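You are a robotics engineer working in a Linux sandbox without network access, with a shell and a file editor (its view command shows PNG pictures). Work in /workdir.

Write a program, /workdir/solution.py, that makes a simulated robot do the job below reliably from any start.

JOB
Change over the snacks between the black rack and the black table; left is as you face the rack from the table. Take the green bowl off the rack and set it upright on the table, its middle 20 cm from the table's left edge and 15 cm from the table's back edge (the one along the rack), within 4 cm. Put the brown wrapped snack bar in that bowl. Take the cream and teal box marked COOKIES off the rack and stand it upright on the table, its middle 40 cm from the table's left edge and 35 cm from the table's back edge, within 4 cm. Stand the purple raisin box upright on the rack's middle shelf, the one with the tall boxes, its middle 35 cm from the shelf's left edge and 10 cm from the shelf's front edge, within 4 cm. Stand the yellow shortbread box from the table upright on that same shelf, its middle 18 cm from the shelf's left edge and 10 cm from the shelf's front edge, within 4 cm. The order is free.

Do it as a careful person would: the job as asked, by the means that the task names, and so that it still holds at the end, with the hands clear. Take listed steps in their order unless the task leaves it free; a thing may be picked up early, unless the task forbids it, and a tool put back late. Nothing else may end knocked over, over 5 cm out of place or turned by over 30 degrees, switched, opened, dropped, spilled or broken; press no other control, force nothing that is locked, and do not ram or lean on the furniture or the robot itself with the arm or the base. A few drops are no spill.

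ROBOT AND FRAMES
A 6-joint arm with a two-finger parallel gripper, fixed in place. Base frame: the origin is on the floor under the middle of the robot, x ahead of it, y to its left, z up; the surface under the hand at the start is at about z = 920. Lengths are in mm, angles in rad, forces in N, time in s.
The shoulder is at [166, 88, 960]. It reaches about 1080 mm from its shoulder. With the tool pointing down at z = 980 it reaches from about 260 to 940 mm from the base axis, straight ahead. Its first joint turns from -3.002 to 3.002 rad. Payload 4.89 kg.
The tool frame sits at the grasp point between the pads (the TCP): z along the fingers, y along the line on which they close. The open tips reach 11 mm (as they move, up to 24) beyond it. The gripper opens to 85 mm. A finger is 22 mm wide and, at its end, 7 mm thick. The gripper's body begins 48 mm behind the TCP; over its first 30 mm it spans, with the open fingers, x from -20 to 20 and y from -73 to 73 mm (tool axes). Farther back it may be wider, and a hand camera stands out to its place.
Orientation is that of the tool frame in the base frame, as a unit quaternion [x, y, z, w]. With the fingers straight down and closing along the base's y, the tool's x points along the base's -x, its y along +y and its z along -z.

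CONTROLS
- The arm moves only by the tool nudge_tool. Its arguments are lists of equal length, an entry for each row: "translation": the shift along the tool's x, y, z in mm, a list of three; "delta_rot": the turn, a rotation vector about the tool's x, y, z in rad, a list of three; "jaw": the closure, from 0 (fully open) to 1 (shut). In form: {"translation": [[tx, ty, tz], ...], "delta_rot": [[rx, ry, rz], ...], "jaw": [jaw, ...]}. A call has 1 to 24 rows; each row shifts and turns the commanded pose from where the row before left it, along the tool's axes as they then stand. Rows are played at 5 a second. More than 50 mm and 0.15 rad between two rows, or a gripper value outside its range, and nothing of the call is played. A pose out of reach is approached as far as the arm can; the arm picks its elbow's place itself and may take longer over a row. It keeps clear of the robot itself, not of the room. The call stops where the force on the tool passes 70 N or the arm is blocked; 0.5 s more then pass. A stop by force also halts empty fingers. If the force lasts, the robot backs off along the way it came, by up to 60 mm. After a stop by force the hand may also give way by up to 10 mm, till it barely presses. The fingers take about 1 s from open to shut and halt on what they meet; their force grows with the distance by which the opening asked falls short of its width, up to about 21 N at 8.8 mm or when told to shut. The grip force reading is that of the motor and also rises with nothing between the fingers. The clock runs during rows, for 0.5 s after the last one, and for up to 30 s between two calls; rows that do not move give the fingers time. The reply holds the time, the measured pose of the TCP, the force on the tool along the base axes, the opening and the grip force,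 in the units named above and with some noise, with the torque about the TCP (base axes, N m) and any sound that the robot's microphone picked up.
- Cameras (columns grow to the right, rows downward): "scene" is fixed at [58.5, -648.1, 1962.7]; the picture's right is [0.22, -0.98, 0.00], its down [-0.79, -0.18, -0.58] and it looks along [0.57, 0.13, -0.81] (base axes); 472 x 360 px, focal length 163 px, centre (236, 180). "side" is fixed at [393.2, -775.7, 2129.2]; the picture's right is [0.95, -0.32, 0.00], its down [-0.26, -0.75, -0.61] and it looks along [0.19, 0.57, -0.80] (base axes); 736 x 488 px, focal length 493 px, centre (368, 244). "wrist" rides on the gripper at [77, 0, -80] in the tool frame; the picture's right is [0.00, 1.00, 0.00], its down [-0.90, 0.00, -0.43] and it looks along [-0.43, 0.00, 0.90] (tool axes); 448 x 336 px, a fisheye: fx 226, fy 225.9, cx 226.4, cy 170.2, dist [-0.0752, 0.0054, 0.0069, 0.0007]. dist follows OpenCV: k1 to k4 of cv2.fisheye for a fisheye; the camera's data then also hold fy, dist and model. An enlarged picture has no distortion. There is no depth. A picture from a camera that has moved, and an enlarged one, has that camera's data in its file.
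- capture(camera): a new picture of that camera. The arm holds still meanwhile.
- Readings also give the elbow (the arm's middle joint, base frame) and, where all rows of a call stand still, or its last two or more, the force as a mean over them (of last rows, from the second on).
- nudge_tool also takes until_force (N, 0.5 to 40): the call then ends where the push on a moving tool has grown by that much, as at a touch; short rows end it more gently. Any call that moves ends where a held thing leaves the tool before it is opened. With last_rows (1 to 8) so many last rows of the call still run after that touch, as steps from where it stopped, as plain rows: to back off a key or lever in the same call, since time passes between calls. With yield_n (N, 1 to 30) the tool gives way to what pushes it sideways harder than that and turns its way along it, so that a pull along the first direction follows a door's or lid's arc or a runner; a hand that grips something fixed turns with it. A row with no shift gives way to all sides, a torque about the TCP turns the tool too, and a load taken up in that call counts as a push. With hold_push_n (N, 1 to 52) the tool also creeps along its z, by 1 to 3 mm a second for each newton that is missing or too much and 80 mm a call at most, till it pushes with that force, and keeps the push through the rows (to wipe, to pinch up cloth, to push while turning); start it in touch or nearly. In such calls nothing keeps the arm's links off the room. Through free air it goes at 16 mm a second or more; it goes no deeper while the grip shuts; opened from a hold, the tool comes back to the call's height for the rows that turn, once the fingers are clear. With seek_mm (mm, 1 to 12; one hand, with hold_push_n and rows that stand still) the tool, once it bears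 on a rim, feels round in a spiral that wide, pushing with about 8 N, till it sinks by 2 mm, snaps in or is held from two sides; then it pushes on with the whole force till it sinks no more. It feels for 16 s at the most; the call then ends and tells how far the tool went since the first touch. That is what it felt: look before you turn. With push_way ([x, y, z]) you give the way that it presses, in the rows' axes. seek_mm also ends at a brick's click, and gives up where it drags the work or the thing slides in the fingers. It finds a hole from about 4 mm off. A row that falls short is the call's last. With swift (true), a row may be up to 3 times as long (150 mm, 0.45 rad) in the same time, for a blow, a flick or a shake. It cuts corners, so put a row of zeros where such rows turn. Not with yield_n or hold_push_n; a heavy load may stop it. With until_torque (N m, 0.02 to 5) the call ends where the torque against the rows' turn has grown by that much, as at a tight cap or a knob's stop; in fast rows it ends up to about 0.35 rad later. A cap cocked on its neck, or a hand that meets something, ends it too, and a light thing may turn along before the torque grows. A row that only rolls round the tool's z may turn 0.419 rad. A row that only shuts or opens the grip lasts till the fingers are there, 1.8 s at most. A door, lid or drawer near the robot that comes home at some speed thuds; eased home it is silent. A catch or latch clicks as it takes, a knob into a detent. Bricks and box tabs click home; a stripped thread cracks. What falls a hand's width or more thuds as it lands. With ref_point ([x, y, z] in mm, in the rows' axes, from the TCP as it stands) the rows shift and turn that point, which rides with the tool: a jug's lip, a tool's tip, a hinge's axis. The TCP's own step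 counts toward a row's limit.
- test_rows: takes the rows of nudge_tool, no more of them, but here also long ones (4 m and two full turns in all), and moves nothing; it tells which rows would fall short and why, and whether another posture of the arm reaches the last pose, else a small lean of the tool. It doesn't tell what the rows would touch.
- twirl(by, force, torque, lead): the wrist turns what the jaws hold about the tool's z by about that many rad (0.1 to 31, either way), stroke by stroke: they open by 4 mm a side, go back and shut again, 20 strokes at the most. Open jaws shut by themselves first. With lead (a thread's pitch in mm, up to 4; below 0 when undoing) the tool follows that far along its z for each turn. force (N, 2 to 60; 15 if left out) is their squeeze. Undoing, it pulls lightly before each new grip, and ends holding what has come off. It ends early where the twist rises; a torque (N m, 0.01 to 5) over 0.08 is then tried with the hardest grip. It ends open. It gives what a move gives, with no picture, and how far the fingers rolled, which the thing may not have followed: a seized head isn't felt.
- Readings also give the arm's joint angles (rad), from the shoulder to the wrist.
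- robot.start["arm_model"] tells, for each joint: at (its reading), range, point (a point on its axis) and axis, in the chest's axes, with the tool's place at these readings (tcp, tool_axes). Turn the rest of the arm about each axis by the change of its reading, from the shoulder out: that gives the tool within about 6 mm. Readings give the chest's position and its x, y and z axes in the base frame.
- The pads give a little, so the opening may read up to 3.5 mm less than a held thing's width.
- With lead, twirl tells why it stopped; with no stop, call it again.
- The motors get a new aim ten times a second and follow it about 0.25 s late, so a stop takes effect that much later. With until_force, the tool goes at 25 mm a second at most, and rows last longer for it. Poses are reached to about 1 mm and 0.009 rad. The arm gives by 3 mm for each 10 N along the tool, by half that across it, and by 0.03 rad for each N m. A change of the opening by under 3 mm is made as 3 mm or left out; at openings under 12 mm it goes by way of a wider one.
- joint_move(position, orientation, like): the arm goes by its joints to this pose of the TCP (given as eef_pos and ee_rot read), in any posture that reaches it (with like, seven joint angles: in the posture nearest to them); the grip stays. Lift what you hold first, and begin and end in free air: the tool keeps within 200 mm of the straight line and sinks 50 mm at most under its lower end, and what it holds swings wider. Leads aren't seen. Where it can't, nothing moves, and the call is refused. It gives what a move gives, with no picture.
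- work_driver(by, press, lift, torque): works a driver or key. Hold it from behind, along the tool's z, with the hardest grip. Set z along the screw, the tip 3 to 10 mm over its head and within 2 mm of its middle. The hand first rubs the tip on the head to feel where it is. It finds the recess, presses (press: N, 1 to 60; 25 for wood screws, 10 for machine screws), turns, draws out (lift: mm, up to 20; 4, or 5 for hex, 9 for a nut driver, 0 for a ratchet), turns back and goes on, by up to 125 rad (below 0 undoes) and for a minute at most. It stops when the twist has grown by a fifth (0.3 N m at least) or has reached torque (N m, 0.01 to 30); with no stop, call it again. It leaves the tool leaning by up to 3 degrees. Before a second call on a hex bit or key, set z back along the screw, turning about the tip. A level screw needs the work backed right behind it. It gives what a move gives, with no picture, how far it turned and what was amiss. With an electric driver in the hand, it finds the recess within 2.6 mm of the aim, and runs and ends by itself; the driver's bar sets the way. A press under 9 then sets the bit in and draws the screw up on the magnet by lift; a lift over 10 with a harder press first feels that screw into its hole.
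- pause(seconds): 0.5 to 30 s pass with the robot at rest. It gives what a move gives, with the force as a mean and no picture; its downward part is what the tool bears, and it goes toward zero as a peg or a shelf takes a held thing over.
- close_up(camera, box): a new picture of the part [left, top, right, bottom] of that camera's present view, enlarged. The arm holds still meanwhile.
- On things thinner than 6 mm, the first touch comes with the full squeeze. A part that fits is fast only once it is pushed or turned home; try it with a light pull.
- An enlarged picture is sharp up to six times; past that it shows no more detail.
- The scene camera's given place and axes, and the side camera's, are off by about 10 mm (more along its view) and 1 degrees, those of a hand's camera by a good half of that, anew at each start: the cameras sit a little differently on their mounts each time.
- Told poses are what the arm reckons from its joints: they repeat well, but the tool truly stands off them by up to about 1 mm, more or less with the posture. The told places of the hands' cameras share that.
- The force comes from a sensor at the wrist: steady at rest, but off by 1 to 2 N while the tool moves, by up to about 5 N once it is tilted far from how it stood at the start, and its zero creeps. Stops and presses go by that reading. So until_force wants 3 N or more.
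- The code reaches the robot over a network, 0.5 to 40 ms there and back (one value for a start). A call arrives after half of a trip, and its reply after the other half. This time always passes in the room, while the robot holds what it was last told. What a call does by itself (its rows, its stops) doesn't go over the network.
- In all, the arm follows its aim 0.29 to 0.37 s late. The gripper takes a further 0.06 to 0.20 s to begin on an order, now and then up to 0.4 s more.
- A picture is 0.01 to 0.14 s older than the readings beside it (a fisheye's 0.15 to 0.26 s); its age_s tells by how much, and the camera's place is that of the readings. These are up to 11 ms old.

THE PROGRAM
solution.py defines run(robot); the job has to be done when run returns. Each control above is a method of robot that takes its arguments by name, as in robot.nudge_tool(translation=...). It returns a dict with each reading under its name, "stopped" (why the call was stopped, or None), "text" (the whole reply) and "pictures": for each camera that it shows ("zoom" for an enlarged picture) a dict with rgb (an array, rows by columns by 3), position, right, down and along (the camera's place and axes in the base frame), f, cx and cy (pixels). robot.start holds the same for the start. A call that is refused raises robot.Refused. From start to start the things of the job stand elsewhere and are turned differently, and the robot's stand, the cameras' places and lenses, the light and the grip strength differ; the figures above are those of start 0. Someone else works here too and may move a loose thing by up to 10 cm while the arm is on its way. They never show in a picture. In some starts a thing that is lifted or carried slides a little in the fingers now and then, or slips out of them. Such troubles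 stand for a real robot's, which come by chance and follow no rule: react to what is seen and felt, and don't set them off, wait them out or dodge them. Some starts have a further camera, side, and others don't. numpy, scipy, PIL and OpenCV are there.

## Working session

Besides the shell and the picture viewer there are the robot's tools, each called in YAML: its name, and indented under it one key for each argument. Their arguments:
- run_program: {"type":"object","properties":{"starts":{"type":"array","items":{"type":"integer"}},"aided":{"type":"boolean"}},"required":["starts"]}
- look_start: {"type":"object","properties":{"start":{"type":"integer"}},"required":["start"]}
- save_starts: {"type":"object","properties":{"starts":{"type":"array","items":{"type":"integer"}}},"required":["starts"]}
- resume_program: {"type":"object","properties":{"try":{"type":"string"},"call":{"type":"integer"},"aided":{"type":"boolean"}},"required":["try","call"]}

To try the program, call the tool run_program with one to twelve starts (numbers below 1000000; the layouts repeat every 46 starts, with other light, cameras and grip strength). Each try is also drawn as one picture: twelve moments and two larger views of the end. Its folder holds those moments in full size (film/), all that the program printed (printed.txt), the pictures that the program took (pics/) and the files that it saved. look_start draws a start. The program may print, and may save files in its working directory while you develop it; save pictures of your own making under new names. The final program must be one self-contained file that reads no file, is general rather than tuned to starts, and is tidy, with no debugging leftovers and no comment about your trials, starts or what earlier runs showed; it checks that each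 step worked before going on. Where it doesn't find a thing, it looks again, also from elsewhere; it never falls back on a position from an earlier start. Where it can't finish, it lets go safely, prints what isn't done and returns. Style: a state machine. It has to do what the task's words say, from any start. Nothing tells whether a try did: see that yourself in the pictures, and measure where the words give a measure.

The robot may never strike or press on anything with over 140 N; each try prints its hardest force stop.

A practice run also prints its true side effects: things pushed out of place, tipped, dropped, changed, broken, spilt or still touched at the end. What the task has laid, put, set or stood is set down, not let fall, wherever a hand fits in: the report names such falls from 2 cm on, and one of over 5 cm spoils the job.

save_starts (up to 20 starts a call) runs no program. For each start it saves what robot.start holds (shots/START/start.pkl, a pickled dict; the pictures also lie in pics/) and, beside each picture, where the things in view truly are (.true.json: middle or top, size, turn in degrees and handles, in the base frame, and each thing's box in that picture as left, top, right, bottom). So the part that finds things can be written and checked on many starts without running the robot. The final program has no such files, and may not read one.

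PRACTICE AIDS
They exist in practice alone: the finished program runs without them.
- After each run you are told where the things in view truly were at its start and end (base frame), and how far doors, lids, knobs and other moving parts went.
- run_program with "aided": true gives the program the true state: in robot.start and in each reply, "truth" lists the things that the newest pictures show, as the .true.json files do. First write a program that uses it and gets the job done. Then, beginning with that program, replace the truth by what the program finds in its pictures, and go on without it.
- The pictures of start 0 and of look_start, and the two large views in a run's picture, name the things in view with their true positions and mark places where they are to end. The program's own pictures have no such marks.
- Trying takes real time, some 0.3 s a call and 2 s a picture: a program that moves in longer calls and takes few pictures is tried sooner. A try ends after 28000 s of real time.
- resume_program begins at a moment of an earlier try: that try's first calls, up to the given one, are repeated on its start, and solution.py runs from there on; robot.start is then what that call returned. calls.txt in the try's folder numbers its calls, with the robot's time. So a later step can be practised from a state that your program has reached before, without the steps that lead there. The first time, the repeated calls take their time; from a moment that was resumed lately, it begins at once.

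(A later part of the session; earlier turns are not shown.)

```bash
cd /workdir && cat src/00_head.py src/10_arm.py src/15_room.py src/20_motion.py
```

```text
"""Changes over the snacks between the rack and the table.

The hand camera finds the furniture and the things, a model of the arm plans every grip and path,
and a state machine (class Job) carries the steps out and checks each of them.

Lengths are in mm and angles in rad. Once the furniture is found, everything is reckoned in the room
frame: its origin is on the floor under the table's back left corner, x runs to the right along the
back edge, y towards the rack and z up.
"""
from collections import Counter
from functools import cached_property
from itertools import combinations
from types import SimpleNamespace

import cv2
import numpy as np
from scipy.ndimage import maximum_filter1d, uniform_filter1d
from scipy.optimize import least_squares
from scipy.sparse.csgraph import dijkstra
from scipy.spatial import ConvexHull
from scipy.spatial.distance import cdist
from scipy.spatial.transform import Rotation

FAR_ENOUGH = 60.0
JOINT_LEVERS = np.array([700.0, 650, 500, 300, 260, 110])


# ----------------------------------------------------------------------------
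# Small geometry
# ----------------------------------------------------------------------------
UP = np.array([0.0, 0.0, 1.0])
rad = np.radians


def vec(*values):
    return np.array(values, float)


def unit(v):
    return v / (np.linalg.norm(v, axis=-1, keepdims=True) + 1e-12)


def wrap(angle, period=2 * np.pi):
    return (angle + period / 2) % period - period / 2


def heading(angle):
    angle = np.asarray(angle, float)
    return np.stack([np.cos(angle), np.sin(angle), 0 * angle], -1)


def rotation(rotvec):
    return Rotation.from_rotvec(rotvec).as_matrix()


def rotvec(matrix):
    return Rotation.from_matrix(matrix).as_rotvec()


def about_z(angle):
    return rotation(np.multiply.outer(angle, UP))


def grid(*axes):
    """Every combination of the given values, one array for each axis."""
    return [a.ravel() for a in np.meshgrid(*[np.asarray(a, float) for a in axes], indexing="ij")]


def aim(azimuth, dip, roll):
    """Tool axes for fingers that point along an azimuth, dipped under the horizon.

    The camera hangs under the hand at roll 0 and rides on top of it at roll pi.
    """
    azimuth, dip, roll = np.broadcast_arrays(azimuth, dip, roll)
    ahead = heading(azimuth)
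    z = ahead * np.cos(dip)[..., None] - UP * np.sin(dip)[..., None]
    under = -ahead * np.sin(dip)[..., None] - UP * np.cos(dip)[..., None]
    x = under * np.cos(roll)[..., None] + np.cross(z, under) * np.sin(roll)[..., None]
    return np.stack([x, np.cross(z, x), z], -1)


class Pose:
    """A place p and axes R; both may be stacks of them."""

    def __init__(self, p, R=np.eye(3)):
        self.p, self.R = np.asarray(p, float), np.asarray(R, float)

    def __mul__(self, other):
        return Pose(self.p + (self.R @ other.p[..., None])[..., 0], self.R @ other.R)

    def __getitem__(self, index):
        return Pose(self.p[index], self.R[index])

    def inverse(self):
        back = np.swapaxes(self.R, -1, -2)
        return Pose(-(back @ self.p[..., None])[..., 0], back)

    def apply(self, points):
        return points @ np.swapaxes(self.R, -1, -2) + self.p[..., None, :]

    def shifted(self, offset):
        return Pose(self.p + offset, self.R)

    def backed(self, distance):
        return Pose(self.p - self.R[..., 2] * np.asarray(distance, float)[..., None], self.R)

    def towards(self, other, share):
        share = np.asarray(share, float)[..., None]
        turn = rotation(share * rotvec(other.R @ self.R.T))
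        return Pose(self.p + share * (other.p - self.p), turn @ self.R)

    @property
    def yaw(self):
        return np.arctan2(self.R[..., 1, 0], self.R[..., 0, 0])

    @property
    def tilt(self):
        return np.arccos(np.clip(self.R[..., 2, 2], -1, 1))


class Block:
    """A box that the robot keeps out of."""

    def __init__(self, pose, size):
        self.pose, self.half = pose, np.asarray(size, float) / 2

    @staticmethod
    def spanning(*ranges):
        ranges = np.array(ranges, float)
        return Block(Pose(ranges.mean(1)), ranges[:, 1] - ranges[:, 0])

    def beyond(self, local):
        return np.abs(local) - self.half

    def distance(self, points):
        out = self.beyond((points - self.pose.p) @ self.pose.R)
        deepest = np.maximum(np.maximum(out[..., 0], out[..., 1]), out[..., 2])
        np.maximum(out, 0, out=out)
        return np.sqrt(np.einsum("...i,...i", out, out)) + np.minimum(deepest, 0)

    def crosses(self, eye, points):
        """True for the points that the block hides from an eye."""
        start, way = (eye - self.pose.p) @ self.pose.R, (points - eye) @ self.pose.R + 1e-9
        one, other = (-self.half - start) / way, (self.half - start) / way
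        enter, leave = np.minimum(one, other).max(-1), np.maximum(one, other).min(-1)
        return (enter < leave) & (enter > 0) & (enter < 1 - 4 / np.linalg.norm(way, axis=-1))


class Drum(Block):
    """An upright cylinder that the robot keeps out of."""

    def beyond(self, local):
        out = np.abs(local) - self.half
        out[..., 0], out[..., 1] = np.hypot(local[..., 0], local[..., 1]) - self.half[0], -1e3
        return out


# ----------------------------------------------------------------------------
# The arm: kinematics, and its shape as balls (x, y, z, radius)
# ----------------------------------------------------------------------------
UPPER_ARM, FOREARM, SIDE_STEP, WRIST_LINK, HAND_LENGTH = 425.0, 392.0, 134.0, 100.0, 242.0
FULL_OPENING = 85.0
FOLDED = vec(0, -0.7, 1.65, 1.05, np.pi / 2, 0)
CAMERA_ON_HAND = Pose([77, 0, -80], np.array([[0, 1, 0], [-0.902, 0, -0.431], [-0.431, 0, 0.902]]).T)


def tip_reach(opening):
    """How far the finger tips stand beyond the TCP."""
    return np.interp(opening, [0, 20, 40, 60, 85], [24.5, 24.5, 23, 19.5, 11])


def hand_balls(opening):
    """The gripper with its camera in the tool frame."""
    tip, half = tip_reach(opening), opening / 2
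    elbow = np.interp(opening, [0, 40, 85], [55, 59, 65])
    balls = [(0, 0, -112, 40), (0, 0, -132, 40), (0, 0, -158, 42), (0, 0, -185, 41), (0, 0, -212, 41),
             (-43, 0, -94, 20), (-43, 0, -112, 20), (82, 0, -100, 22), (55, 0, -112, 12), (0, 0, -86, 30)]
    for side in (-1, 1):
        balls += [(x, side * y, -58, 10) for x in (-10, 10) for y in (6, 18)]
        balls += [(x, side * (half + 4), tip - 4, 4) for x in (-7, 7)]
        balls += [(x, side * (half + 7), tip - z, 7) for x in (-4, 4) for z in (14, 26)]
        balls += [(0, side * (half + 12), tip - 44, 14), (0, side * (half + 19), tip - 54, 14),
                  (0, side * (half + 19 + elbow) / 2, (tip - 54 - 88) / 2, 14), (0, side * elbow, -88, 14),
                  (0, side * 34, -76, 19)]
    return np.array(balls, float)


class Arm:
    def __init__(self, start):
        model = start["arm_model"]
        self.low, self.high = np.delete(np.array(model["range"], float), 2, axis=0).T
        self.pivot_on_base = vec(*start["chest position"]) + model["point"][0]
        self.stuck_at = []
        self.stand_in(Pose(np.zeros(3)))

    def stand_in(self, base):
        """From now on work in the frame in which the robot's base has this pose."""
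        self.base = base
        self.pivot = base.apply(self.pivot_on_base[None])[0]
        self.own_blocks = [Block(base * Pose([-62, -178, 1120]), [62, 62, 660]),
                           Block(base * Pose([-55, -172, 1530]), [160, 160, 170]),
                           Block(base * Pose([20, -50, 500]), [300, 360, 620])]

    def links(self, q):
        q = np.atleast_2d(q)
        out, left = heading(q[:, 0] + self.base.yaw), heading(q[:, 0] + self.base.yaw + np.pi / 2)

        def leaning(angle):
            return out * np.sin(angle)[:, None] + UP * np.cos(angle)[:, None]

        elbow = self.pivot + UPPER_ARM * leaning(q[:, 1])
        wrist = elbow + FOREARM * leaning(q[:, 1] + q[:, 2])
        pitch = q[:, 1] + q[:, 2] - q[:, 3]
        link = leaning(pitch + np.pi / 2)
        z = -leaning(pitch) * np.sin(q[:, 4:5]) + left * np.cos(q[:, 4:5])
        x = -link * np.cos(q[:, 5:]) - np.cross(z, link) * np.sin(q[:, 5:])
        tcp = wrist + SIDE_STEP * left + WRIST_LINK * link + HAND_LENGTH * z
        return left, elbow, wrist, link, Pose(tcp, np.stack([x, np.cross(z, x), z], -1))

    def forward(self, q):
        tool = self.links(q)[-1]
        return tool if np.ndim(q) == 2 else tool[0]

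    def inverse(self, tool):
        """Joint angles for a stack of tool poses; rows of NaN where there are none."""
        p, R = np.reshape(tool.p, (-1, 3)), np.reshape(tool.R, (-1, 3, 3))
        x, z = R[..., 0], R[..., 2]
        centre = p - HAND_LENGTH * z - self.pivot
        with np.errstate(invalid="ignore", divide="ignore"):
            turn = np.arctan2(centre[:, 1], centre[:, 0]) - np.arcsin(SIDE_STEP / np.hypot(*centre.T[:2]))
            out, left = heading(turn), heading(turn + np.pi / 2)
            q5 = np.arccos(np.clip((z * left).sum(1), -1, 1))
            pitch = np.arctan2(-(z * out).sum(1), -z[:, 2])
            link = out * np.cos(pitch)[:, None] - UP * np.sin(pitch)[:, None]
            wrist = centre - WRIST_LINK * link
            far, high = (wrist * out).sum(1), wrist[:, 2]
            q3 = np.arccos((far ** 2 + high ** 2 - UPPER_ARM ** 2 - FOREARM ** 2) / (2 * UPPER_ARM * FOREARM))
            q2 = np.arctan2(far, high) - np.arctan2(FOREARM * np.sin(q3), UPPER_ARM + FOREARM * np.cos(q3))
            middle = (self.low[3] + self.high[3]) / 2
            q4 = wrap(q2 + q3 - pitch - middle) + middle
            q6 = np.arctan2(-(x * np.cross(z, link)).sum(1), -(x * link).sum(1))
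            q = np.stack([wrap(turn - self.base.yaw), q2, q3, q4, q5, q6], 1)
            q[~self.within_range(q)] = np.nan
        return q

    def within_range(self, q):
        """True where the joints are off their stops and the arm is neither singular nor folded on to itself."""
        inside = ((q > self.low + 0.04) & (q < self.high - 0.04)).all(1)
        wrist_out = (UPPER_ARM * np.sin(q[:, 1]) + FOREARM * np.sin(q[:, 1] + q[:, 2])
                     + WRIST_LINK * np.cos(q[:, 1] + q[:, 2] - q[:, 3]))
        return inside & (q[:, 2] > 0.14) & (q[:, 2] < 2.72) & (np.abs(np.sin(q[:, 4])) > 0.25) & (wrist_out > 90)

    def clearance(self, q, opening, blocks, load=None, load_blocks=None):
        """The least gap between the robot (with the points of a load) and the blocks or itself."""
        q = np.atleast_2d(q)
        gaps = np.full(len(q), -np.inf)
        valid = np.flatnonzero(np.isfinite(q).all(1))
        for first in range(0, len(valid), 400):
            part = valid[first:first + 400]
            gaps[part] = self._clearance(q[part], opening, blocks, load, load_blocks)
        for posture in self.stuck_at:
            gaps = np.fmin(gaps, 0.1 * np.abs((q - posture) * JOINT_LEVERS).sum(1) - 10)
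        return gaps

    def _clearance(self, q, opening, blocks, load, load_blocks):
        left, elbow, wrist, link, tool = self.links(q)
        shoulder = np.broadcast_to(self.pivot, elbow.shape)
        centre = tool.p - HAND_LENGTH * tool.R[..., 2]
        rods = [(shoulder + 138 * left, elbow + 138 * left, 48, 9), (elbow + 14 * left, elbow + 210 * left, 66, 5),
                (elbow + 7 * left, wrist + 7 * left, 43, 11), (wrist - 22 * left, wrist + 100 * left, 43, 5),
                (centre - 123 * link, centre - 30 * link, 43, 4), (centre - 26 * tool.R[..., 2], centre, 43, 2)]
        centres = [a[:, None] + np.linspace(0, 1, n)[:, None] * (b - a)[:, None] for a, b, _, n in rods]
        radii = [np.full(n, float(radius)) for _, _, radius, n in rods]
        hand = hand_balls(opening)
        outer, outer_radii = tool.apply(hand[:, :3]), hand[:, 3]
        points, sizes = np.concatenate(centres + [outer], 1), np.concatenate(radii + [outer_radii])
        gap = least_gap(points, sizes, blocks + self.own_blocks)
        if TABLE in blocks:
            # The shoulder's cap keeps to its circle, so a smaller gap will do for it.
            gap = np.minimum(gap, 2.5 * (TABLE.distance(shoulder + 180 * left) - 60))
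        if load is not None:
            carried = tool.apply(load)
            gap = np.minimum(gap, least_gap(carried, 0, (blocks if load_blocks is None else load_blocks)))
            outer, outer_radii = np.concatenate([outer, carried], 1), np.concatenate([outer_radii, 0 * load[:, 0]])
        own = [(shoulder - 160 * UP, shoulder, 70), (shoulder, shoulder + 150 * left, 65)] + [r[:3] for r in rods[:3]]
        for a, b, radius in own:
            gap = np.minimum(gap, (distance_to_rod(outer, a, b) - outer_radii).min(1) - radius)
        for a, b, radius in own[:3]:
            gap = np.minimum(gap, distance_to_rod(np.concatenate(centres[3:], 1), a, b).min(1) - 43 - radius + 10)
        return gap


def least_gap(points, radii, blocks):
    """For each row of balls, the least gap to any block; gaps are told up to FAR_ENOUGH."""
    gap = np.full(len(points), FAR_ENOUGH)
    reach = np.max(radii) + FAR_ENOUGH
    low, high = points.min((0, 1)) - reach, points.max((0, 1)) + reach
    for block in blocks:
        extent = np.abs(block.pose.R) @ block.half
        if (block.pose.p + extent > low).all() and (block.pose.p - extent < high).all():
            gap = np.minimum(gap, (block.distance(points) - radii).min(1))
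    return gap


def distance_to_rod(points, a, b):
    along, offset = (b - a)[:, None], points - a[:, None]
    share = np.clip((offset * along).sum(-1) / (along * along).sum(-1), 0, 1)
    return np.linalg.norm(offset - share[..., None] * along, axis=-1)


# ----------------------------------------------------------------------------
# The furniture, in the room frame, and the things of the job
# ----------------------------------------------------------------------------
TABLE_Z, TABLE_LENGTH, TABLE_DEPTH = 920.0, 1475.0, 829.0
SHELF_Z, SHELF_LEFT, SHELF_FRONT = 1265.0, -81.0, 39.0
POSTS, POST_Y = (-72.0, 778.0), 45.0

TABLE = Block.spanning((0, TABLE_LENGTH), (-TABLE_DEPTH, 0), (0, TABLE_Z))
SHELF = Block.spanning((-90, 795), (34, 650), (1224, SHELF_Z))
RACK = [Block.spanning((-90, 795), (34, 650), (0, 957)), Block.spanning((-90, 795), (34, 650), (1538, 2300)),
        Block.spanning((300, 795), (10, 100), (1578, 1700))]
RACK += [Drum(Pose([x, POST_Y, 1150]), [42, 42, 2300]) for x in POSTS]
# Where the stock on the shelf and the gear on the table are kept.
STOCK = [Block.spanning((632, 700), (45, 245), (SHELF_Z, 1430)), Block.spanning((-20, 400), (465, 650), (SHELF_Z, 1490)),
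         Block.spanning((400, 795), (350, 650), (SHELF_Z, 1490)), Block.spanning((0, 120), (-670, -390), (900, 955)),
         Block.spanning((790, TABLE_LENGTH), (-TABLE_DEPTH, -400), (TABLE_Z, 1000))]
FURNITURE = [TABLE, SHELF] + RACK + STOCK
# Where a thing that has not been seen yet may stand.
UNSEEN_ON_TABLE = Block.spanning((40, 760), (-560, 0), (TABLE_Z, TABLE_Z + 140))
UNSEEN_ON_SHELF = Block.spanning((60, 640), (30, 470), (SHELF_Z, SHELF_Z + 140))
< truncated lines 331-356 >
...None:
            self.top = top_under(pose.p)

    def block(self, pose=None):
        return Block(pose or self.pose, self.size)

    def whereabouts(self):
        """A block that holds the thing, wherever it may be."""
        if self.pose is None:
            return UNSEEN_ON_SHELF if self.on_shelf else UNSEEN_ON_TABLE
        if self.doubt:
            return Block(Pose(self.pose.p, about_z(self.pose.yaw)), self.size + vec(2, 2, 0) * self.doubt)
        return self.block()

    def corners(self):
        return np.stack(grid(*np.outer(self.size, [-0.5, 0.5])), 1)

    def outline(self):
        """Points on the edges, in the thing's own frame."""
        points = np.stack(grid(*[np.linspace(-0.5, 0.5, int(side / 28) + 2) for side in self.size]), 1)
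        return points[(np.abs(points) > 0.49).sum(1) >= 2] * self.size

    @property
    def on_shelf(self):
        return self.top == SHELF_Z

    @property
    def upright(self):
        return self.pose.tilt < 0.2

    def strayed(self, before):
        """How far the thing's outline now lies from where it lay in an earlier pose."""
        return np.abs(self.block(before).distance(self.pose.apply(self.outline()))).max()

    def resting(self, pose):
        """The pose in which the thing comes to rest when it is let go in another."""
        k = np.argmax(np.abs(pose.R[2]))
        turn = np.cross(pose.R[:, k] * np.sign(pose.R[2, k]), UP)
        return Pose([*pose.p[:2], top_under(pose.p) + self.size[k] / 2],
                    rotation(unit(turn) * np.arcsin(np.linalg.norm(turn))) @ pose.R)

    def standing_at(self, places, yaws):
        return Pose(places + UP * self.size[2] / 2, about_z(yaws))


class Box(Thing):
    attitudes = [np.eye(3), rotation([np.pi / 2, 0, 0]), rotation([0, np.pi / 2, 0])]
    grip_force, pad_give, open_to, run_up = 13.0, 2.2, FULL_OPENING, 75.0

    @property
    def release_to(self):
        return self.width + 32


class Bar(Thing):
    grip_force, open_to, run_up, release_to = 10.0, 74.0, 70.0, 50.0

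    def corners(self):
        """A pillow, widest at its seams."""
        return np.concatenate([super().corners() * [0.74, 0.7, 1], super().corners()[::2] * [1, 1, 0]])


class Bowl(Thing):
    PROFILE = np.array([(31, 0), (45, 9), (57, 23), (66, 38), (71, 49)], float)
    WALL_SLOPE = rad(62)
    grip_force, open_to, run_up, release_to = None, 38.0, 50.0, 34.0

    def __init__(self, *details):
        super().__init__(*details)
        self.width = 5.0

    def block(self, pose=None):
        return Drum(pose or self.pose, self.size)

    def strayed(self, before):
        return np.linalg.norm(self.pose.p - before.p)

    def contains(self, pose):
        if pose is None or self.pose is None:
            return False
        return np.hypot(*(pose.p - self.pose.p)[:2]) < 45 and abs(pose.p[2] - self.pose.p[2]) < 45

    def rings(self, count, profile):
        ring = heading(np.linspace(0, 2 * np.pi, count, endpoint=False))
        return np.concatenate([ring * r + UP * (z - self.size[2] / 2) for r, z in profile])

    def corners(self):
        return self.rings(36, self.PROFILE)

    def outline(self):
        return self.rings(16, self.PROFILE[::2])


def job_things():
    """The things in the order in which they are best moved."""
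    green, teal, yellow, purple, brown = (-0.38, -0.21), (-0.8, 0), (0.16, -0.7), (0.4, 0.33), (0.24, -0.27)
    shelf_corner = vec(SHELF_LEFT, SHELF_FRONT, SHELF_Z)
    return [Bowl("green bowl", (142, 142, 49), [green], 0.25, SHELF_Z, (200, -150, TABLE_Z)),
            Box("cookie box", (162, 37, 124), [teal], 1.0, SHELF_Z, (400, -350, TABLE_Z)),
            Box("shortbread box", (150, 45, 75), [yellow], 0.4, TABLE_Z, tuple(shelf_corner + (180, 100, 0))),
            Box("raisin box", (98, 36, 135), [purple], 0.4, TABLE_Z, tuple(shelf_corner + (350, 100, 0))),
            Bar("snack bar", (125, 34, 21), [brown], 0.3, TABLE_Z, None)]


# ----------------------------------------------------------------------------
# Paths
# ----------------------------------------------------------------------------
class Trouble(Exception):
    """A step did not work out; the job looks again and goes on from what it sees."""


class Space:
    """What a move has to keep clear of, with the hand as it is for that move."""

    def __init__(self, arm, blocks, opening, load=None, load_blocks=None):
        self.arm, self.blocks, self.opening, self.load, self.load_blocks = arm, blocks, opening, load, load_blocks

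    def gaps(self, q):
        return self.arm.clearance(q, self.opening, self.blocks, self.load, self.load_blocks)

    def gaps_at(self, tools):
        return self.gaps(self.arm.inverse(tools))

    def straight(self, a, b):
        """Joint angles along the straight way between two tool poses, or None."""
        steps = max(np.linalg.norm(b.p - a.p) / 8, np.linalg.norm(rotvec(b.R @ a.R.T)) / 0.025)
        path = self.arm.inverse(a.towards(b, np.linspace(0, 1, int(steps) + 2)))
        return path if np.abs(np.diff(path, axis=0)).max() < 0.2 else None

    @staticmethod
    def by_joints(a, b):
        return np.linspace(a, b, int(np.abs((b - a) * JOINT_LEVERS).sum() / 14) + 2)

    def _passable(self, q, ends, margin):
        """True for postures that keep the margin, which shrinks near the route's ends to what there is."""
        wanted = np.full(len(q), margin)
        for end, gap in zip(*ends):
            wanted = np.minimum(wanted, gap - 2 + 0.04 * np.abs((q - end) * JOINT_LEVERS).sum(1))
        fine = self.arm.within_range(q) | (np.abs(q - ends[0][0]).max(1) < 0.3)
        if self.load is not None:
            fine &= self._carried_well(self.arm.forward(q), self.arm.forward(ends[0]))
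        fine[fine] = self.gaps(q[fine]) >= wanted[fine]
        return fine

    def _carried_well(self, tools, ends):
        """True where the load leans no more than at the route's ends, and is not out over the floor."""
        leans = np.arccos(np.clip(tools.R[:, 2] @ ends.R[:, 2].T, -1, 1)).sum(1)
        middle = self.load.mean(0, keepdims=True)
        left = min(ends.apply(middle)[:, 0, 0].min() - 10, 70)
        return (leans < np.arccos(min(ends.R[0, 2] @ ends.R[1, 2], 1)) + 0.24) & (tools.apply(middle)[:, 0, 0] > left)

    def _leg(self, a, b, ends, margin):
        """A clear way from a to b by the joints or in a straight line, or None."""
        for way in (lambda: self.by_joints(a, b), lambda: self.straight(self.arm.forward(a), self.arm.forward(b))):
            path = way()
            if path is not None and np.abs(path[[0, -1]] - [a, b]).max() < 0.05:
                if self._passable(path[::5], ends, margin).all() and self._passable(path, ends, margin).all():
                    return path
        return None

    def _stations(self, start, goal, count, rng):
        """Postures to pass through: round both ends, and between them."""
        a, b = self.arm.forward(start), self.arm.forward(goal)
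        share = np.clip(rng.uniform(-0.4, 1.4, count), 0, 1)
        tools = a.towards(b, share)
        spread = rng.uniform(0.1, 1, (count, 1))
        offset = rng.normal([0, -110, 20], [150, 130, 110], (count, 3)) * spread
        turn = rng.normal(0, 1.1, count) * spread[:, 0] ** 1.5
        turn[::5] = rng.uniform(-np.pi, np.pi, len(turn[::5]))
        q = self.arm.inverse(Pose(tools.p + offset, about_z(turn) @ tools.R))
        if self.load is None:
            blend = start + share[:, None] * (goal - start) + rng.normal(0, 0.45, (count, 6)) * spread
            folded = blend.copy()
            folded[:, 1:4] = FOLDED[1:4] + rng.normal(0, 0.3, (count, 3))
            q = np.concatenate([q, blend, folded[::2]])
        return rng.permutation(q[self.arm.within_range(q)])

    def _chain(self, nodes, ends, margin):
        """A chain of clear legs from the first node to the second by way of neighbours, or None."""
        cost = cdist(nodes * JOINT_LEVERS, nodes * JOINT_LEVERS)
        rank = cost.argsort(1).argsort(1)
        rank[:2] //= 4
        i, j = np.nonzero(np.triu(np.minimum(rank, rank.T) <= 12, 1))
        clear = self._passable((nodes[i] + nodes[j]) / 2, ends, margin)
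        graph, checked = np.zeros_like(cost), set()
        graph[i[clear], j[clear]] = cost[i[clear], j[clear]]
        for _ in range(120):
            before = dijkstra(graph, directed=False, indices=1, return_predecessors=True)[1]
            if before[0] < 0:
                break
            chain = [0]
            while chain[-1] != 1:
                chain.append(before[chain[-1]])
            for i, j in zip(chain, chain[1:]):
                if (i, j) not in checked and self._leg(nodes[i], nodes[j], ends, margin) is None:
                    graph[i, j] = graph[j, i] = 0
                    break
                checked.add((i, j))
            else:
                return nodes[chain]
        return None

    def route(self, start, goal, margin=24.0):
        """A short, clear path between two postures, or None."""
        ends = np.array([start, goal]), self.gaps(np.array([start, goal]))
        direct = self._leg(start, goal, ends, margin)
        if direct is not None:
            return direct
        rng = np.random.default_rng(1)
        for count, margin in ((150, margin), (500, margin * 0.75), (1000, margin * 0.5)):
            stations = self._stations(start, goal, count * 6, rng)[:count * 4]
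            chain = self._chain(np.concatenate([ends[0], stations[self._passable(stations, ends, margin)][:count]]),
                                ends, margin)
            if chain is not None:
                return self._cut_short(chain, ends, margin)
        return None

    def _cut_short(self, chain, ends, margin):
        legs, at = [], 0
        while at < len(chain) - 1:
            for ahead in range(len(chain) - 1, at, -1):
                leg = self._leg(chain[at], chain[ahead], ends, margin)
                if leg is not None:
                    legs.append(leg)
                    at = ahead
                    break
        return np.concatenate(legs)


class Driver:
    """Sends moves to the robot and keeps its last reading, in the arm's working frame."""

    def __init__(self, robot):
        self.robot, self.reading, self.arm = robot, robot.start, Arm(robot.start)
        self.jaw, self.give = 0.0, None

    @property
    def tool(self):
        return self.arm.base * Pose(self.reading["eef_pos"], Rotation.from_quat(self.reading["ee_rot"]).as_matrix())

    @property
    def joints(self):
        return np.delete(np.array(self.reading["joint angles"], float), 2)

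    @property
    def opening(self):
        return self.reading["opening"]

    @property
    def grip(self):
        return self.reading["grasp_force"]

    @property
    def force(self):
        return self.arm.base.R @ self.reading["wrist_force"]

    def play(self, tools, jaws=None, **options):
        """Goes through up to 24 tool poses; tells why the call was stopped, if it was."""
        now = self.tool
        before = Pose(np.concatenate([[now.p], tools.p[:-1]]), np.concatenate([[now.R], tools.R[:-1]]))
        steps = before.inverse() * tools
        jaws = np.full(len(tools.p), self.jaw) if jaws is None else np.asarray(jaws, float)
        self.reading = self.robot.nudge_tool(translation=steps.p.tolist(), delta_rot=rotvec(steps.R).tolist(),
                                             jaw=jaws.tolist(), **options)
        self.jaw = float(jaws[-1])
        return self.reading["stopped"]

    def rest(self):
        """Lets the arm and its readings settle."""
        self.reading = self.robot.pause(seconds=0.5)

    def set_opening(self, opening, rows=1):
        """Moves the fingers, gently if there are several rows for it."""
        jaw = float(np.clip(1 - opening / FULL_OPENING, 0, 1))
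        for _ in range(3):
            ramp = np.linspace(np.clip(1 - self.opening / FULL_OPENING, 0, 1), jaw, rows + 1)[1:]
            if not self.play(self.tool.towards(self.tool, np.zeros(rows + 2)), [*ramp, jaw, jaw]):
                break

    def gauge_grip(self):
        """Learns how far the fingers give for each newton, from the force with which they shut on nothing."""
        self.set_opening(0)
        self.give = 5.7 / np.clip(self.grip, 12, 60) + 0.1
        self.set_opening(FULL_OPENING)

    def squeeze(self, touch, force):
        """Shuts the fingers with a given force on a thing that they touch at a given opening."""
        for _ in range(3):
            asked = touch - force * self.give
            self.set_opening(touch + 4.5)
            self.set_opening(asked)
            if abs(self.grip - force) < 0.35 * force or self.grip < 1.5:
                break
            touch = asked + self.grip * self.give

    def line(self, tool, step, **options):
        """Goes straight to a tool pose, by about step mm a row."""
        start = self.tool
        rows = int(max(np.linalg.norm(tool.p - start.p), 250 * np.linalg.norm(rotvec(tool.R @ start.R.T))) / step) + 1
        for part in np.array_split(np.arange(1, rows + 1), (rows + 23) // 24):
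            stopped = self.play(start.towards(tool, part / rows), **options)
            if stopped:
                return stopped
        return None

    def follow(self, path, pace):
        """Plays a path of postures with soft starts and ends; pace is a share of the top speed."""
        tools = self.arm.forward(path)
        shifts = np.linalg.norm(np.diff(tools.p, axis=0), axis=1)
        turns = np.linalg.norm(rotvec(tools.R[1:] @ np.swapaxes(tools.R[:-1], 1, 2)), axis=1)
        effort = np.maximum.reduce([shifts / 44, turns / 0.13, np.abs(np.diff(path, axis=0)).max(1) / 0.15])
        along = np.concatenate([[0], np.cumsum(effort / np.broadcast_to(pace, len(path))[1:] + 1e-9)])
        calls = int(along[-1] / 20.5) + 1
        for call in range(calls):
            length = along[-1] / calls
            rows = int(np.ceil(length)) + 3
            speed = np.minimum(np.minimum(np.arange(1, rows + 1), np.arange(rows, 0, -1)) / 4, 1)
            marks = length * (call + np.cumsum(speed) / speed.sum())
            leg = self.arm.forward(np.stack([np.interp(marks, along, column) for column in path.T], 1))
            stopped = self.play(leg) or self.short_of(leg[-1])
            if stopped:
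                if "held thing" not in stopped:
                    self.note_stuck(path)
                return stopped
        return None

    def short_of(self, tool):
        error = self.tool.inverse() * tool
        return "the arm fell short" if np.linalg.norm(error.p) > 12 or np.linalg.norm(rotvec(error.R)) > 0.07 else None

    def note_stuck(self, path):
        """Marks the posture just ahead on a path, so that later plans keep away from it."""
        away = np.abs((path - self.joints) * JOINT_LEVERS).sum(1)
        here = np.argmin(away)
        self.arm.stuck_at.append(path[here + np.argmin(np.abs(away[here:] - 100))])
```

```bash
cd /workdir && sed -n 18,55p src/15_room.py; cat src/30_plan.py
```

```text
         Block.spanning((790, TABLE_LENGTH), (-TABLE_DEPTH, -400), (TABLE_Z, 1000))]
FURNITURE = [TABLE, SHELF] + RACK + STOCK
# Where a thing that has not been seen yet may stand.
UNSEEN_ON_TABLE = Block.spanning((40, 760), (-560, 0), (TABLE_Z, TABLE_Z + 140))
UNSEEN_ON_SHELF = Block.spanning((60, 640), (30, 470), (SHELF_Z, SHELF_Z + 140))


def top_under(point):
    return SHELF_Z if point[2] > SHELF_Z and point[1] > SHELF_FRONT - 10 else TABLE_Z


class Thing:
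    """A loose thing. Its axes: x along its length, y through its thickness, z up when it stands upright.

    Its hues are the logarithms of red over green and blue over green; pale tells how much white belongs to it.
    """
    attitudes, pad_give = [np.eye(3)], 0.3

    def __init__(self, name, size, hues, pale, top, goal):
        self.name, self.size, self.hues, self.pale = name, vec(*size), np.array(hues), pale
        self.top, self.goal, self.width = top, goal and vec(*goal), size[1]
        self.pose, self.doubt = None, 0.0

    @property
    def pose(self):
        return self._pose

    @pose.setter
    def pose(self, pose):
        self._pose = pose
        if pose is not None:
            self.top = top_under(pose.p)

    def block(self, pose=None):
        return Block(pose or self.pose, self.size)

    def whereabouts(self):
        """A block that holds the thing, wherever it may be."""


# ----------------------------------------------------------------------------
# Grips, places and viewpoints
# ----------------------------------------------------------------------------
class Options:
    """Equally long stacks of candidates that are filtered and sorted together."""

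    def __init__(self, **stacks):
        self.__dict__.update(stacks)

    def __getitem__(self, index):
        return Options(**{name: stack[index] for name, stack in vars(self).items()})

    def __len__(self):
        return len(self.cost)

    def cheapest_first(self):
        return self[np.argsort(self.cost, kind="stable")[:np.isfinite(self.cost).sum()]]


def crowding(gap, least, ample):
    """A cost that grows as a gap shrinks from ample to least, and forbids less."""
    with np.errstate(invalid="ignore"):
        return np.where(gap >= least, 30 * np.clip((ample - gap) / (ample - least), 0, 1) ** 2, np.inf)


def hand_gap(tools, opening, block):
    balls = hand_balls(opening)
    return (block.distance(tools.apply(balls[:, :3])) - balls[:, 3]).min(-1)


def box_grips(thing):
    """Grips across the thickness of a box that stands on a narrow side.

    A grip is: tool (where the fingers close), way_in (their direction), hold (the thing in the tool
    frame once they have closed) and cost. A skewed grip turns the box as the fingers close.
    """
    pose = thing.pose
    lengthwise = np.cross(pose.R[:, 1], UP)
    if np.linalg.norm(lengthwise) < 0.9:
        return None
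    length, height = np.abs(unit(lengthwise) @ pose.R) @ thing.size, np.abs(pose.R[2]) @ thing.size
    end, skew, dip, roll, inset, depth = grid(
        [0, np.pi], rad([0, -8, 8, -16, 16, -24, 24]), rad(np.r_[12:30:3, 30:76:5]), [0, np.pi],
        [18, 24, 32, 42, 56, length / 2], [12, 20, 30, 40, 50])
    azimuth = np.arctan2(lengthwise[1], lengthwise[0]) + end
    point = pose.p - heading(azimuth) * (length / 2 - inset)[:, None] + UP * (height / 2 - depth)[:, None]
    tool, square = Pose(point, aim(azimuth + skew, dip, roll)), Pose(point, aim(azimuth, dip, roll))
    lever = np.abs(length / 2 - inset - 5 * np.cos(dip))
    bite = depth + tip_reach(thing.width) * np.sin(dip) + 11 * np.cos(dip)
    cost = 0.008 * lever ** 2 + 0.04 * np.degrees(skew) ** 2 + 2 * (roll > 0)
    cost += np.interp(bite, [20, 42, 60], [84, 18, 0])
    cost += crowding(np.minimum(hand_gap(tool, FULL_OPENING, thing.block()), 99), 5, 10)
    knuckles = square.apply(vec(0, 0, -28) + np.outer([-11, 11], [1, 0, 0]))
    cost[(palm_gap(square, thing) < 5) | (thing.block().distance(knuckles).min(1) < 0)] = np.inf
    way_in = unit(tool.R[..., 2] * [1, 1, 0.25 if thing.on_shelf else 1])
    return Options(tool=tool, way_in=way_in, hold=square.inverse() * pose, cost=cost)


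def palm_gap(tools, thing):
    """The gap between a gripped thing and the hand, fingers aside."""
    balls = hand_balls(thing.width)
    balls = balls[balls[:, 2] < -50]
    return (thing.block().distance(tools.apply(balls[:, :3])) - balls[:, 3]).min(-1)


def box_pinches(thing):
    """Slanted pinches low on an end of an upright box, for one that offers no square grip."""
    pose, (length, thickness, height) = thing.pose, thing.size
    end, skew, dip, roll, level = grid([0, np.pi], rad(np.arange(-57.5, 58, 2.5)), rad(np.arange(5, 33, 2.5)),
                                       [0, np.pi], [0.36, 0.5, 0.68])
    azimuth, slant, side = pose.yaw + end, np.abs(skew), np.where(skew >= 0, 1, -1)[:, None]
    corner = pose.p - heading(azimuth) * length / 2 + heading(azimuth + np.pi / 2) * side * thickness / 2
    cover = np.clip((FULL_OPENING - 10 - thickness / np.cos(slant)) / np.maximum(np.tan(slant), 1e-3), 5, 30)
    across = np.minimum((thickness / np.cos(slant) + cover * np.tan(slant)) / 2, 39)
    way_in = heading(azimuth + skew)
    rise = UP * (height * (level - 0.5))[:, None]
    point = corner + way_in * (cover - 11)[:, None] - heading(azimuth + skew + np.pi / 2) * side * across[:, None]
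    square = Pose(pose.p - heading(azimuth) * (length / 2 - 20 + 12 * slant[:, None]) + rise, aim(azimuth, dip, roll))
    cost = np.degrees(slant) + 0.15 * np.maximum(np.degrees(slant) - 42, 0) ** 2 + 12 * level
    return Options(tool=Pose(point + rise, aim(azimuth + skew, dip, roll)), way_in=way_in,
                   hold=square.inverse() * pose, cost=cost)


def box_strokes(thing):
    """Strokes of the shut fingers that catch the far corner of a box's end and swing that end forward."""
    pose, (length, thickness, height) = thing.pose, thing.size
    end, skew, dip, roll, level, cover = grid([0, np.pi], rad(np.arange(-76, 77, 2.5)), rad(np.arange(5, 33, 2.5)),
                                              rad([0, 90, 180, 270]), [35, 48, 62], [12, 18, 26])
    azimuth, side = pose.yaw + end, np.sign(skew)
    corner = pose.p - heading(azimuth) * length / 2 + heading(azimuth + side * np.pi / 2) * thickness / 2
    way_in = heading(azimuth + skew)
    tips = corner + way_in * cover[:, None] + heading(azimuth + skew + side * np.pi / 2) * 19
    tool = Pose(tips + UP * (level - height / 2)[:, None], aim(azimuth + skew, dip, roll)).backed(tip_reach(0 * dip))
    cost = np.degrees(np.abs(skew)) + 0.1 * level - cover + 12 * np.cos(roll) ** 2
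    cost[(hand_gap(tool, 0, thing.block()) < 3) | (np.abs(skew) < rad(35))] = np.inf
    return Options(tool=tool, way_in=way_in, pull=heading(azimuth - side * rad(70)) * 85, cost=cost)


def bar_grips(bar):
    """Grips from above on the middle of the bar."""
    if abs(bar.pose.R[2, 1]) > 0.5:
        return None
    end, skew, dip, slide = grid([0, np.pi], rad([0, -10, 10, -20, 20, -30, 30]),
                                 rad([45, 55, 65, 75, 90, 105, 115, 125]), [0, -15, 15, -28, 28])
    azimuth = bar.pose.yaw + end
    axes, square = aim(azimuth + skew, dip, 0), aim(azimuth, dip, 0)
    tips = bar.pose.p + bar.pose.R[:, 0] * slide[:, None] + UP * (11 * np.abs(np.cos(dip)) - 6)[:, None]
    point = tips - axes[..., 2] * tip_reach(bar.width)
    cost = 0.3 * np.abs(np.degrees(dip) - 90) + 0.05 * np.degrees(skew) ** 2 + 0.6 * np.abs(slide)
    return Options(tool=Pose(point, axes), way_in=axes[..., 2], hold=Pose(point, square).inverse() * bar.pose, cost=cost)


def bowl_grips(bowl):
    """Grips on the bowl's wall, one finger inside and one outside; the wall swings parallel to them."""
    if not bowl.upright:
        return None
    azimuth, dip, roll = grid(rad(np.arange(0, 360, 5)), rad(np.arange(28, 63, 3.4)), [np.pi / 2, -np.pi / 2])
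    wall = bowl.pose.p - heading(azimuth) * 62 + UP * (36 - bowl.size[2] / 2)
    tool = Pose(wall, aim(azimuth, dip, roll)).backed(9 + 0 * dip)
    square = Pose(wall, aim(azimuth, Bowl.WALL_SLOPE, roll)).backed(9 + 0 * dip)
    return Options(tool=tool, way_in=tool.R[..., 2], hold=square.inverse() * bowl.pose,
                   cost=0.03 * np.degrees(Bowl.WALL_SLOPE - dip) ** 2)


class Planner:
    def __init__(self, driver, things):
        self.driver, self.arm, self.things = driver, driver.arm, things
        self.bowl, self.bar = things[0], things[-1]

    def blocks(self, *but):
        """All that is in the room, but for the given things and blocks."""
        if self.bowl in but and self.bowl.contains(self.bar.pose):
            but += (self.bar,)
        return ([block for block in FURNITURE if block not in but]
                + [thing.whereabouts() for thing in self.things if thing not in but])

    def space(self, opening, *but):
        return Space(self.arm, self.blocks(*but), opening)

    def carrying(self, thing, hold, *load_may_touch, sag=0.0):
        """The space for the hand with a thing in it, which may have slid down in the fingers by sag."""
        outline = thing.outline()
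        outline[outline[:, 2] < 0] -= UP * sag
        return Space(self.arm, self.blocks(thing), thing.width, hold.apply(outline), self.blocks(thing, *load_may_touch))

    def grips(self, thing, pinch=False):
        """The grips that the arm can make, best first, each with a pose before it and one after it."""
        maker = box_pinches if pinch else {Bowl: bowl_grips, Bar: bar_grips, Box: box_grips}[type(thing)]
        grips = maker(thing)
        if grips is None:
            return []
        grips = grips.cheapest_first()
        opening = thing.open_to
        grips.before = grips.tool.shifted(-grips.way_in * thing.run_up)
        grips.cost += crowding(self.space(opening, thing, TABLE).gaps_at(grips.tool), 5, 18)
        grips.cost[hand_gap(grips.tool, opening, TABLE) < 3] = np.inf
        if thing is self.bowl and thing.contains(self.bar.pose):
            grips.cost += 3 * crowding(hand_gap(grips.tool, opening, self.bar.block()), -20, 15)
        grips.cost[Space(self.arm, [TABLE], opening).gaps_at(grips.tool.shifted(UP * 10)) < 12] = np.inf
        grips = grips.cheapest_first()
        grips.cost += crowding(self.space(opening).gaps_at(grips.before), 7, 20)
        grips.cost += self.strain(self.arm.inverse(grips.tool))
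        return grips.cheapest_first()

    def strain(self, q):
        """A cost for postures with little room to move on."""
        to_stop = np.minimum(q - self.arm.low, self.arm.high - q).min(1)
        cost = crowding(q[:, 2], 0.14, 0.5) + crowding(to_stop, 0.04, 0.15) + crowding(np.sin(q[:, 4]), 0.25, 0.4)
        folded = np.fmax([-0.5 - q[:, 1], q[:, 2] - 2.4, (q[:, 4] - 2.35) * np.sin(q[:, 5]) ** 2], 0)
        return cost / 3 + 40 * folded.sum(0)

    def lift_off(self, thing, tool, hold, low=False):
        """The pose to which a gripped thing is first raised."""
        support = SHELF if thing.on_shelf else TABLE
        space = self.carrying(thing, hold, support, *([self.bowl] if isinstance(thing, Bar) else []))
        rise, back = grid([10] if low else [10, 16, 24, 32, 42, 52], [0, 12, 25, 45])
        tools = Pose(tool.p + UP * rise[:, None] + unit((self.arm.pivot - tool.p) * [1, 1, 0]) * back[:, None],
                     np.tile(tool.R, (len(rise), 1, 1)))
        q = self.arm.inverse(tools)
        cost = crowding(space.gaps(q), 2, 22) + self.strain(q) - 0.5 * rise + 0.15 * back
        return tools[np.argmin(cost)] if np.isfinite(cost).any() else None

    def way_out(self, thing):
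        """A pose straight back from the thing that the hand is at, reached without nearing anything else."""
        tool, space = self.driver.tool, self.space(thing.open_to, thing)
        back = -tool.R[:, 2]
        for distance in (90, 55, 25):
            for way in (back + 0.3 * UP, back, back * [1, 1, 0.3], back * [1, 1, 0], UP):
                goal = tool.shifted(unit(way) * distance)
                path = space.straight(tool, goal)
                if path is not None and space.gaps(path).min() > min(space.gaps(path[0])[0] - 1, 8):
                    return goal
        return None

    def goal_poses(self, thing):
        """Poses in which the thing has reached its goal, and what each costs."""
        if isinstance(thing, Bar):
            yaw = rad(np.arange(0, 360, 15))
            places = self.bowl.pose.p + UP * 19 - heading(yaw) * 8
            return Pose(places, about_z(yaw) @ rotation([0, rad(20), 0])), 0 * yaw
        yaw, dx, dy = grid(rad(np.arange(0, 360, 10)), [0, -13, 13], [0, -13, 13])
        return thing.standing_at(thing.goal + np.stack([dx, dy, 0 * dx], 1), yaw), np.hypot(dx, dy) * 1.2

    def places(self, thing, hold, poses, cost, joints, low=False):
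        """Of the poses for a held thing, those that the arm can set it down in and draw back from."""
        support = SHELF if poses.p[0, 2] > SHELF_Z else TABLE
        touched = [self.bowl] if isinstance(thing, Bar) else []
        places = Options(pose=poses, tool=poses * hold.inverse(), cost=cost.copy())
        q = self.arm.inverse(places.tool)
        places.cost += self.strain(q) + 0.008 * np.linalg.norm((q - joints) * JOINT_LEVERS, axis=1)
        places = places.cheapest_first()
        opening = thing.release_to
        down = Space(self.arm, self.blocks(thing, *touched), opening, hold.apply(thing.outline()),
                     self.blocks(thing, support, *touched))
        places.cost += crowding(down.gaps_at(places.tool), 6, 24)
        places = places.cheapest_first()
        rises, raised = vec(10) if low else vec(52, 40, 26), self.carrying(thing, hold, support)
        costs = [crowding(raised.gaps_at(places.tool.shifted(UP * rise)), 7, 20) + 0.6 * (rises[0] - rise) for rise in rises]
        places.above = places.tool.shifted(np.outer(rises[np.argmin(costs, 0)], UP))
        places.cost += np.min(costs, 0)
        way_out = places.tool.R[..., 2] * [1, 1, 0.3 if support is SHELF and not isinstance(thing, Bowl) else 1]
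        places.after = places.tool.shifted(-unit(way_out) * 70)
        places.cost += crowding(self.space(opening, thing).gaps_at(places.after), 7, 20)
        return places.cheapest_first()

    def carry_route(self, thing, hold, start, place, low=False):
        goal = self.arm.inverse(place.above)[0]
        if low:
            return self.carrying(thing, hold, SHELF).route(start, goal, 12)
        for sag in (24, 0):
            path = self.carrying(thing, hold, sag=sag).route(start, goal, 22)
            if path is not None:
                return path
        return None

    def transfer(self, thing, poses, cost, pinch=False):
        """The best way to take the thing to one of the poses, or None."""
        grips = self.grips(thing, pinch)
        if not len(grips):
            return None
        kinds = np.c_[grips.tool.R[:, 2], np.sign(grips.hold.R[:, 2, 0]) * isinstance(thing, Box)]
        for detail in (kinds, np.c_[kinds, np.round(grips.hold.p / 25)]):
            firsts = np.sort(np.unique(np.round(detail, 2), axis=0, return_index=True)[1])
            for total, grip, place in self.pairs(thing, grips[firsts[:150]], poses, cost, pinch):
                raised = self.lift_off(thing, grip.tool, grip.hold, pinch)
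                if raised is None:
                    continue
                if self.carry_route(thing, grip.hold, self.arm.inverse(raised)[0], place, pinch) is None:
                    continue
                path = self.space(thing.open_to).route(self.driver.joints, self.arm.inverse(grip.before)[0])
                if path is not None:
                    return SimpleNamespace(grip=grip, path=path, poses=poses, pose_cost=cost, low=pinch, place=place,
                                           cost=total)
        return None

    def stroke(self, thing):
        """The best way to swing round a box that the fingers cannot take as it stands, or None."""
        strokes = box_strokes(thing).cheapest_first()
        strokes.cost += self.strain(self.arm.inverse(strokes.tool))
        strokes.before = strokes.tool.shifted(-strokes.way_in * thing.run_up)
        for name, space in (("tool", self.space(0, thing)), ("before", self.space(FULL_OPENING, thing))):
            for share in (0, 1):
                strokes = strokes.cheapest_first()
                strokes.cost += crowding(space.gaps_at(getattr(strokes, name).shifted(share * strokes.pull)), 6, 18)
        strokes = strokes.cheapest_first()
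        for stroke in (strokes[i] for i in range(min(len(strokes), 3))):
            path = self.space(FULL_OPENING).route(self.driver.joints, self.arm.inverse(stroke.before)[0])
            if path is not None:
                return SimpleNamespace(stroke=stroke, grip=None, path=path)
        return None

    def pairs(self, thing, grips, poses, cost, low, count=3):
        """The few best pairs of a grip and a place, by the sum of their costs."""
        pairs = []
        for i in range(len(grips)):
            grip = grips[i]
            if len(pairs) == count and grip.cost + cost.min() + 6 > pairs[-1][0]:
                break
            places = self.places(thing, grip.hold, poses, cost, self.arm.inverse(grip.tool)[0], low)
            if len(places):
                pairs = sorted(pairs + [(grip.cost + places.cost[0], grip, places[0])], key=lambda p: p[0])[:count]
        return pairs

    def parking_poses(self, thing):
        """Upright poses on the thing's own surface from which it is easy to take it on."""
        if thing.on_shelf:
            x, y, turn = grid(np.arange(300, 520, 35), [135, 160], rad(np.arange(0, 360, 10)))
            z = SHELF_Z
        else:
            x, y, turn = grid(np.arange(200, 620, 80), np.arange(-600, -140, 90), rad(np.arange(0, 360, 20)))
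            z = TABLE_Z
        poses = thing.standing_at(np.stack([x, y, 0 * x + z], 1), turn)
        offset = poses.p - self.arm.pivot
        bearing = np.arctan2(offset[:, 1], offset[:, 0])
        facing = wrap(turn - (rad(72) if thing.on_shelf else bearing), np.pi)
        cost = 0.03 * np.degrees(facing) ** 2 + 0.1 * np.abs(np.hypot(offset[:, 0], offset[:, 1]) - 650)
        cost += 0.03 * np.linalg.norm(poses.p - thing.pose.p, axis=1)
        if not thing.on_shelf:
            hand = poses.p[:, None] - heading(bearing + facing)[:, None] * vec(130, 230)[:, None] + UP * vec(50, 90)[:, None]
            cost += crowding(least_gap(hand, 50, self.blocks(thing, TABLE)), -40, 50) * 2
            for other in self.things:
                if other is not thing and other.goal is not None and other.goal[2] == z:
                    cost[np.linalg.norm((poses.p - other.goal)[:, :2], axis=1) < 190] = np.inf
        keep = np.argsort(cost)[:250]
        return poses[keep], cost[keep]

    def viewpoints(self, target, distance, space, hidden, least, taken):
        """Postures, best first, from which the hand camera sees a point freely and unlike in the views taken."""
        azimuth, dip, roll, scale, aside = grid(rad(np.arange(-150, 180, 15)), rad(np.arange(0, 116, 11.5)),
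                                                rad([0, 80, -80, 165, -165]), [0.8, 1, 1.25, 1.55], [-0.3, -0.1])
        axes = aim(azimuth, dip, roll)
        sight = unit(axes @ CAMERA_ON_HAND.R[:, 2] + (axes @ CAMERA_ON_HAND.R[:, 1]) * aside[:, None])
        eye = target - sight * (distance * scale)[:, None]
        q = self.arm.inverse(Pose(eye - axes @ CAMERA_ON_HAND.p, axes))
        cost = (self.strain(q) + 50 * np.abs(np.log(scale)) + 0.7 * np.degrees(np.arccos(-sight[:, 2]))
                + 0.015 * np.linalg.norm((q - self.driver.joints) * JOINT_LEVERS, axis=1))
        cost += 25 * (target[2] > SHELF_Z) * (1 - unit(sight[:, :2])[:, 1])
        for view in taken:
            cost += 40 * np.clip(1 - np.linalg.norm(eye - view.camera.p, axis=1) / (0.45 * distance), 0, 1)
            cost += 12 * np.clip(axes[..., 1] @ view.camera.R[:, 0], 0, 1)
        views = Options(q=q, eye=eye, cost=cost).cheapest_first()
        ray = views.eye[:, None] + np.linspace(0, 0.8, 16)[:, None] * (target - views.eye)[:, None]
        unsure = [thing for thing in self.things if thing.pose is None or thing.doubt]
        views.cost += crowding(least_gap(ray, 0, self.blocks(*hidden, *unsure)), 15, 50)
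        views = views.cheapest_first()[:2500]
        views.cost += crowding(space.gaps(views.q), least, FAR_ENOUGH) / 2
        return views.cheapest_first()
```

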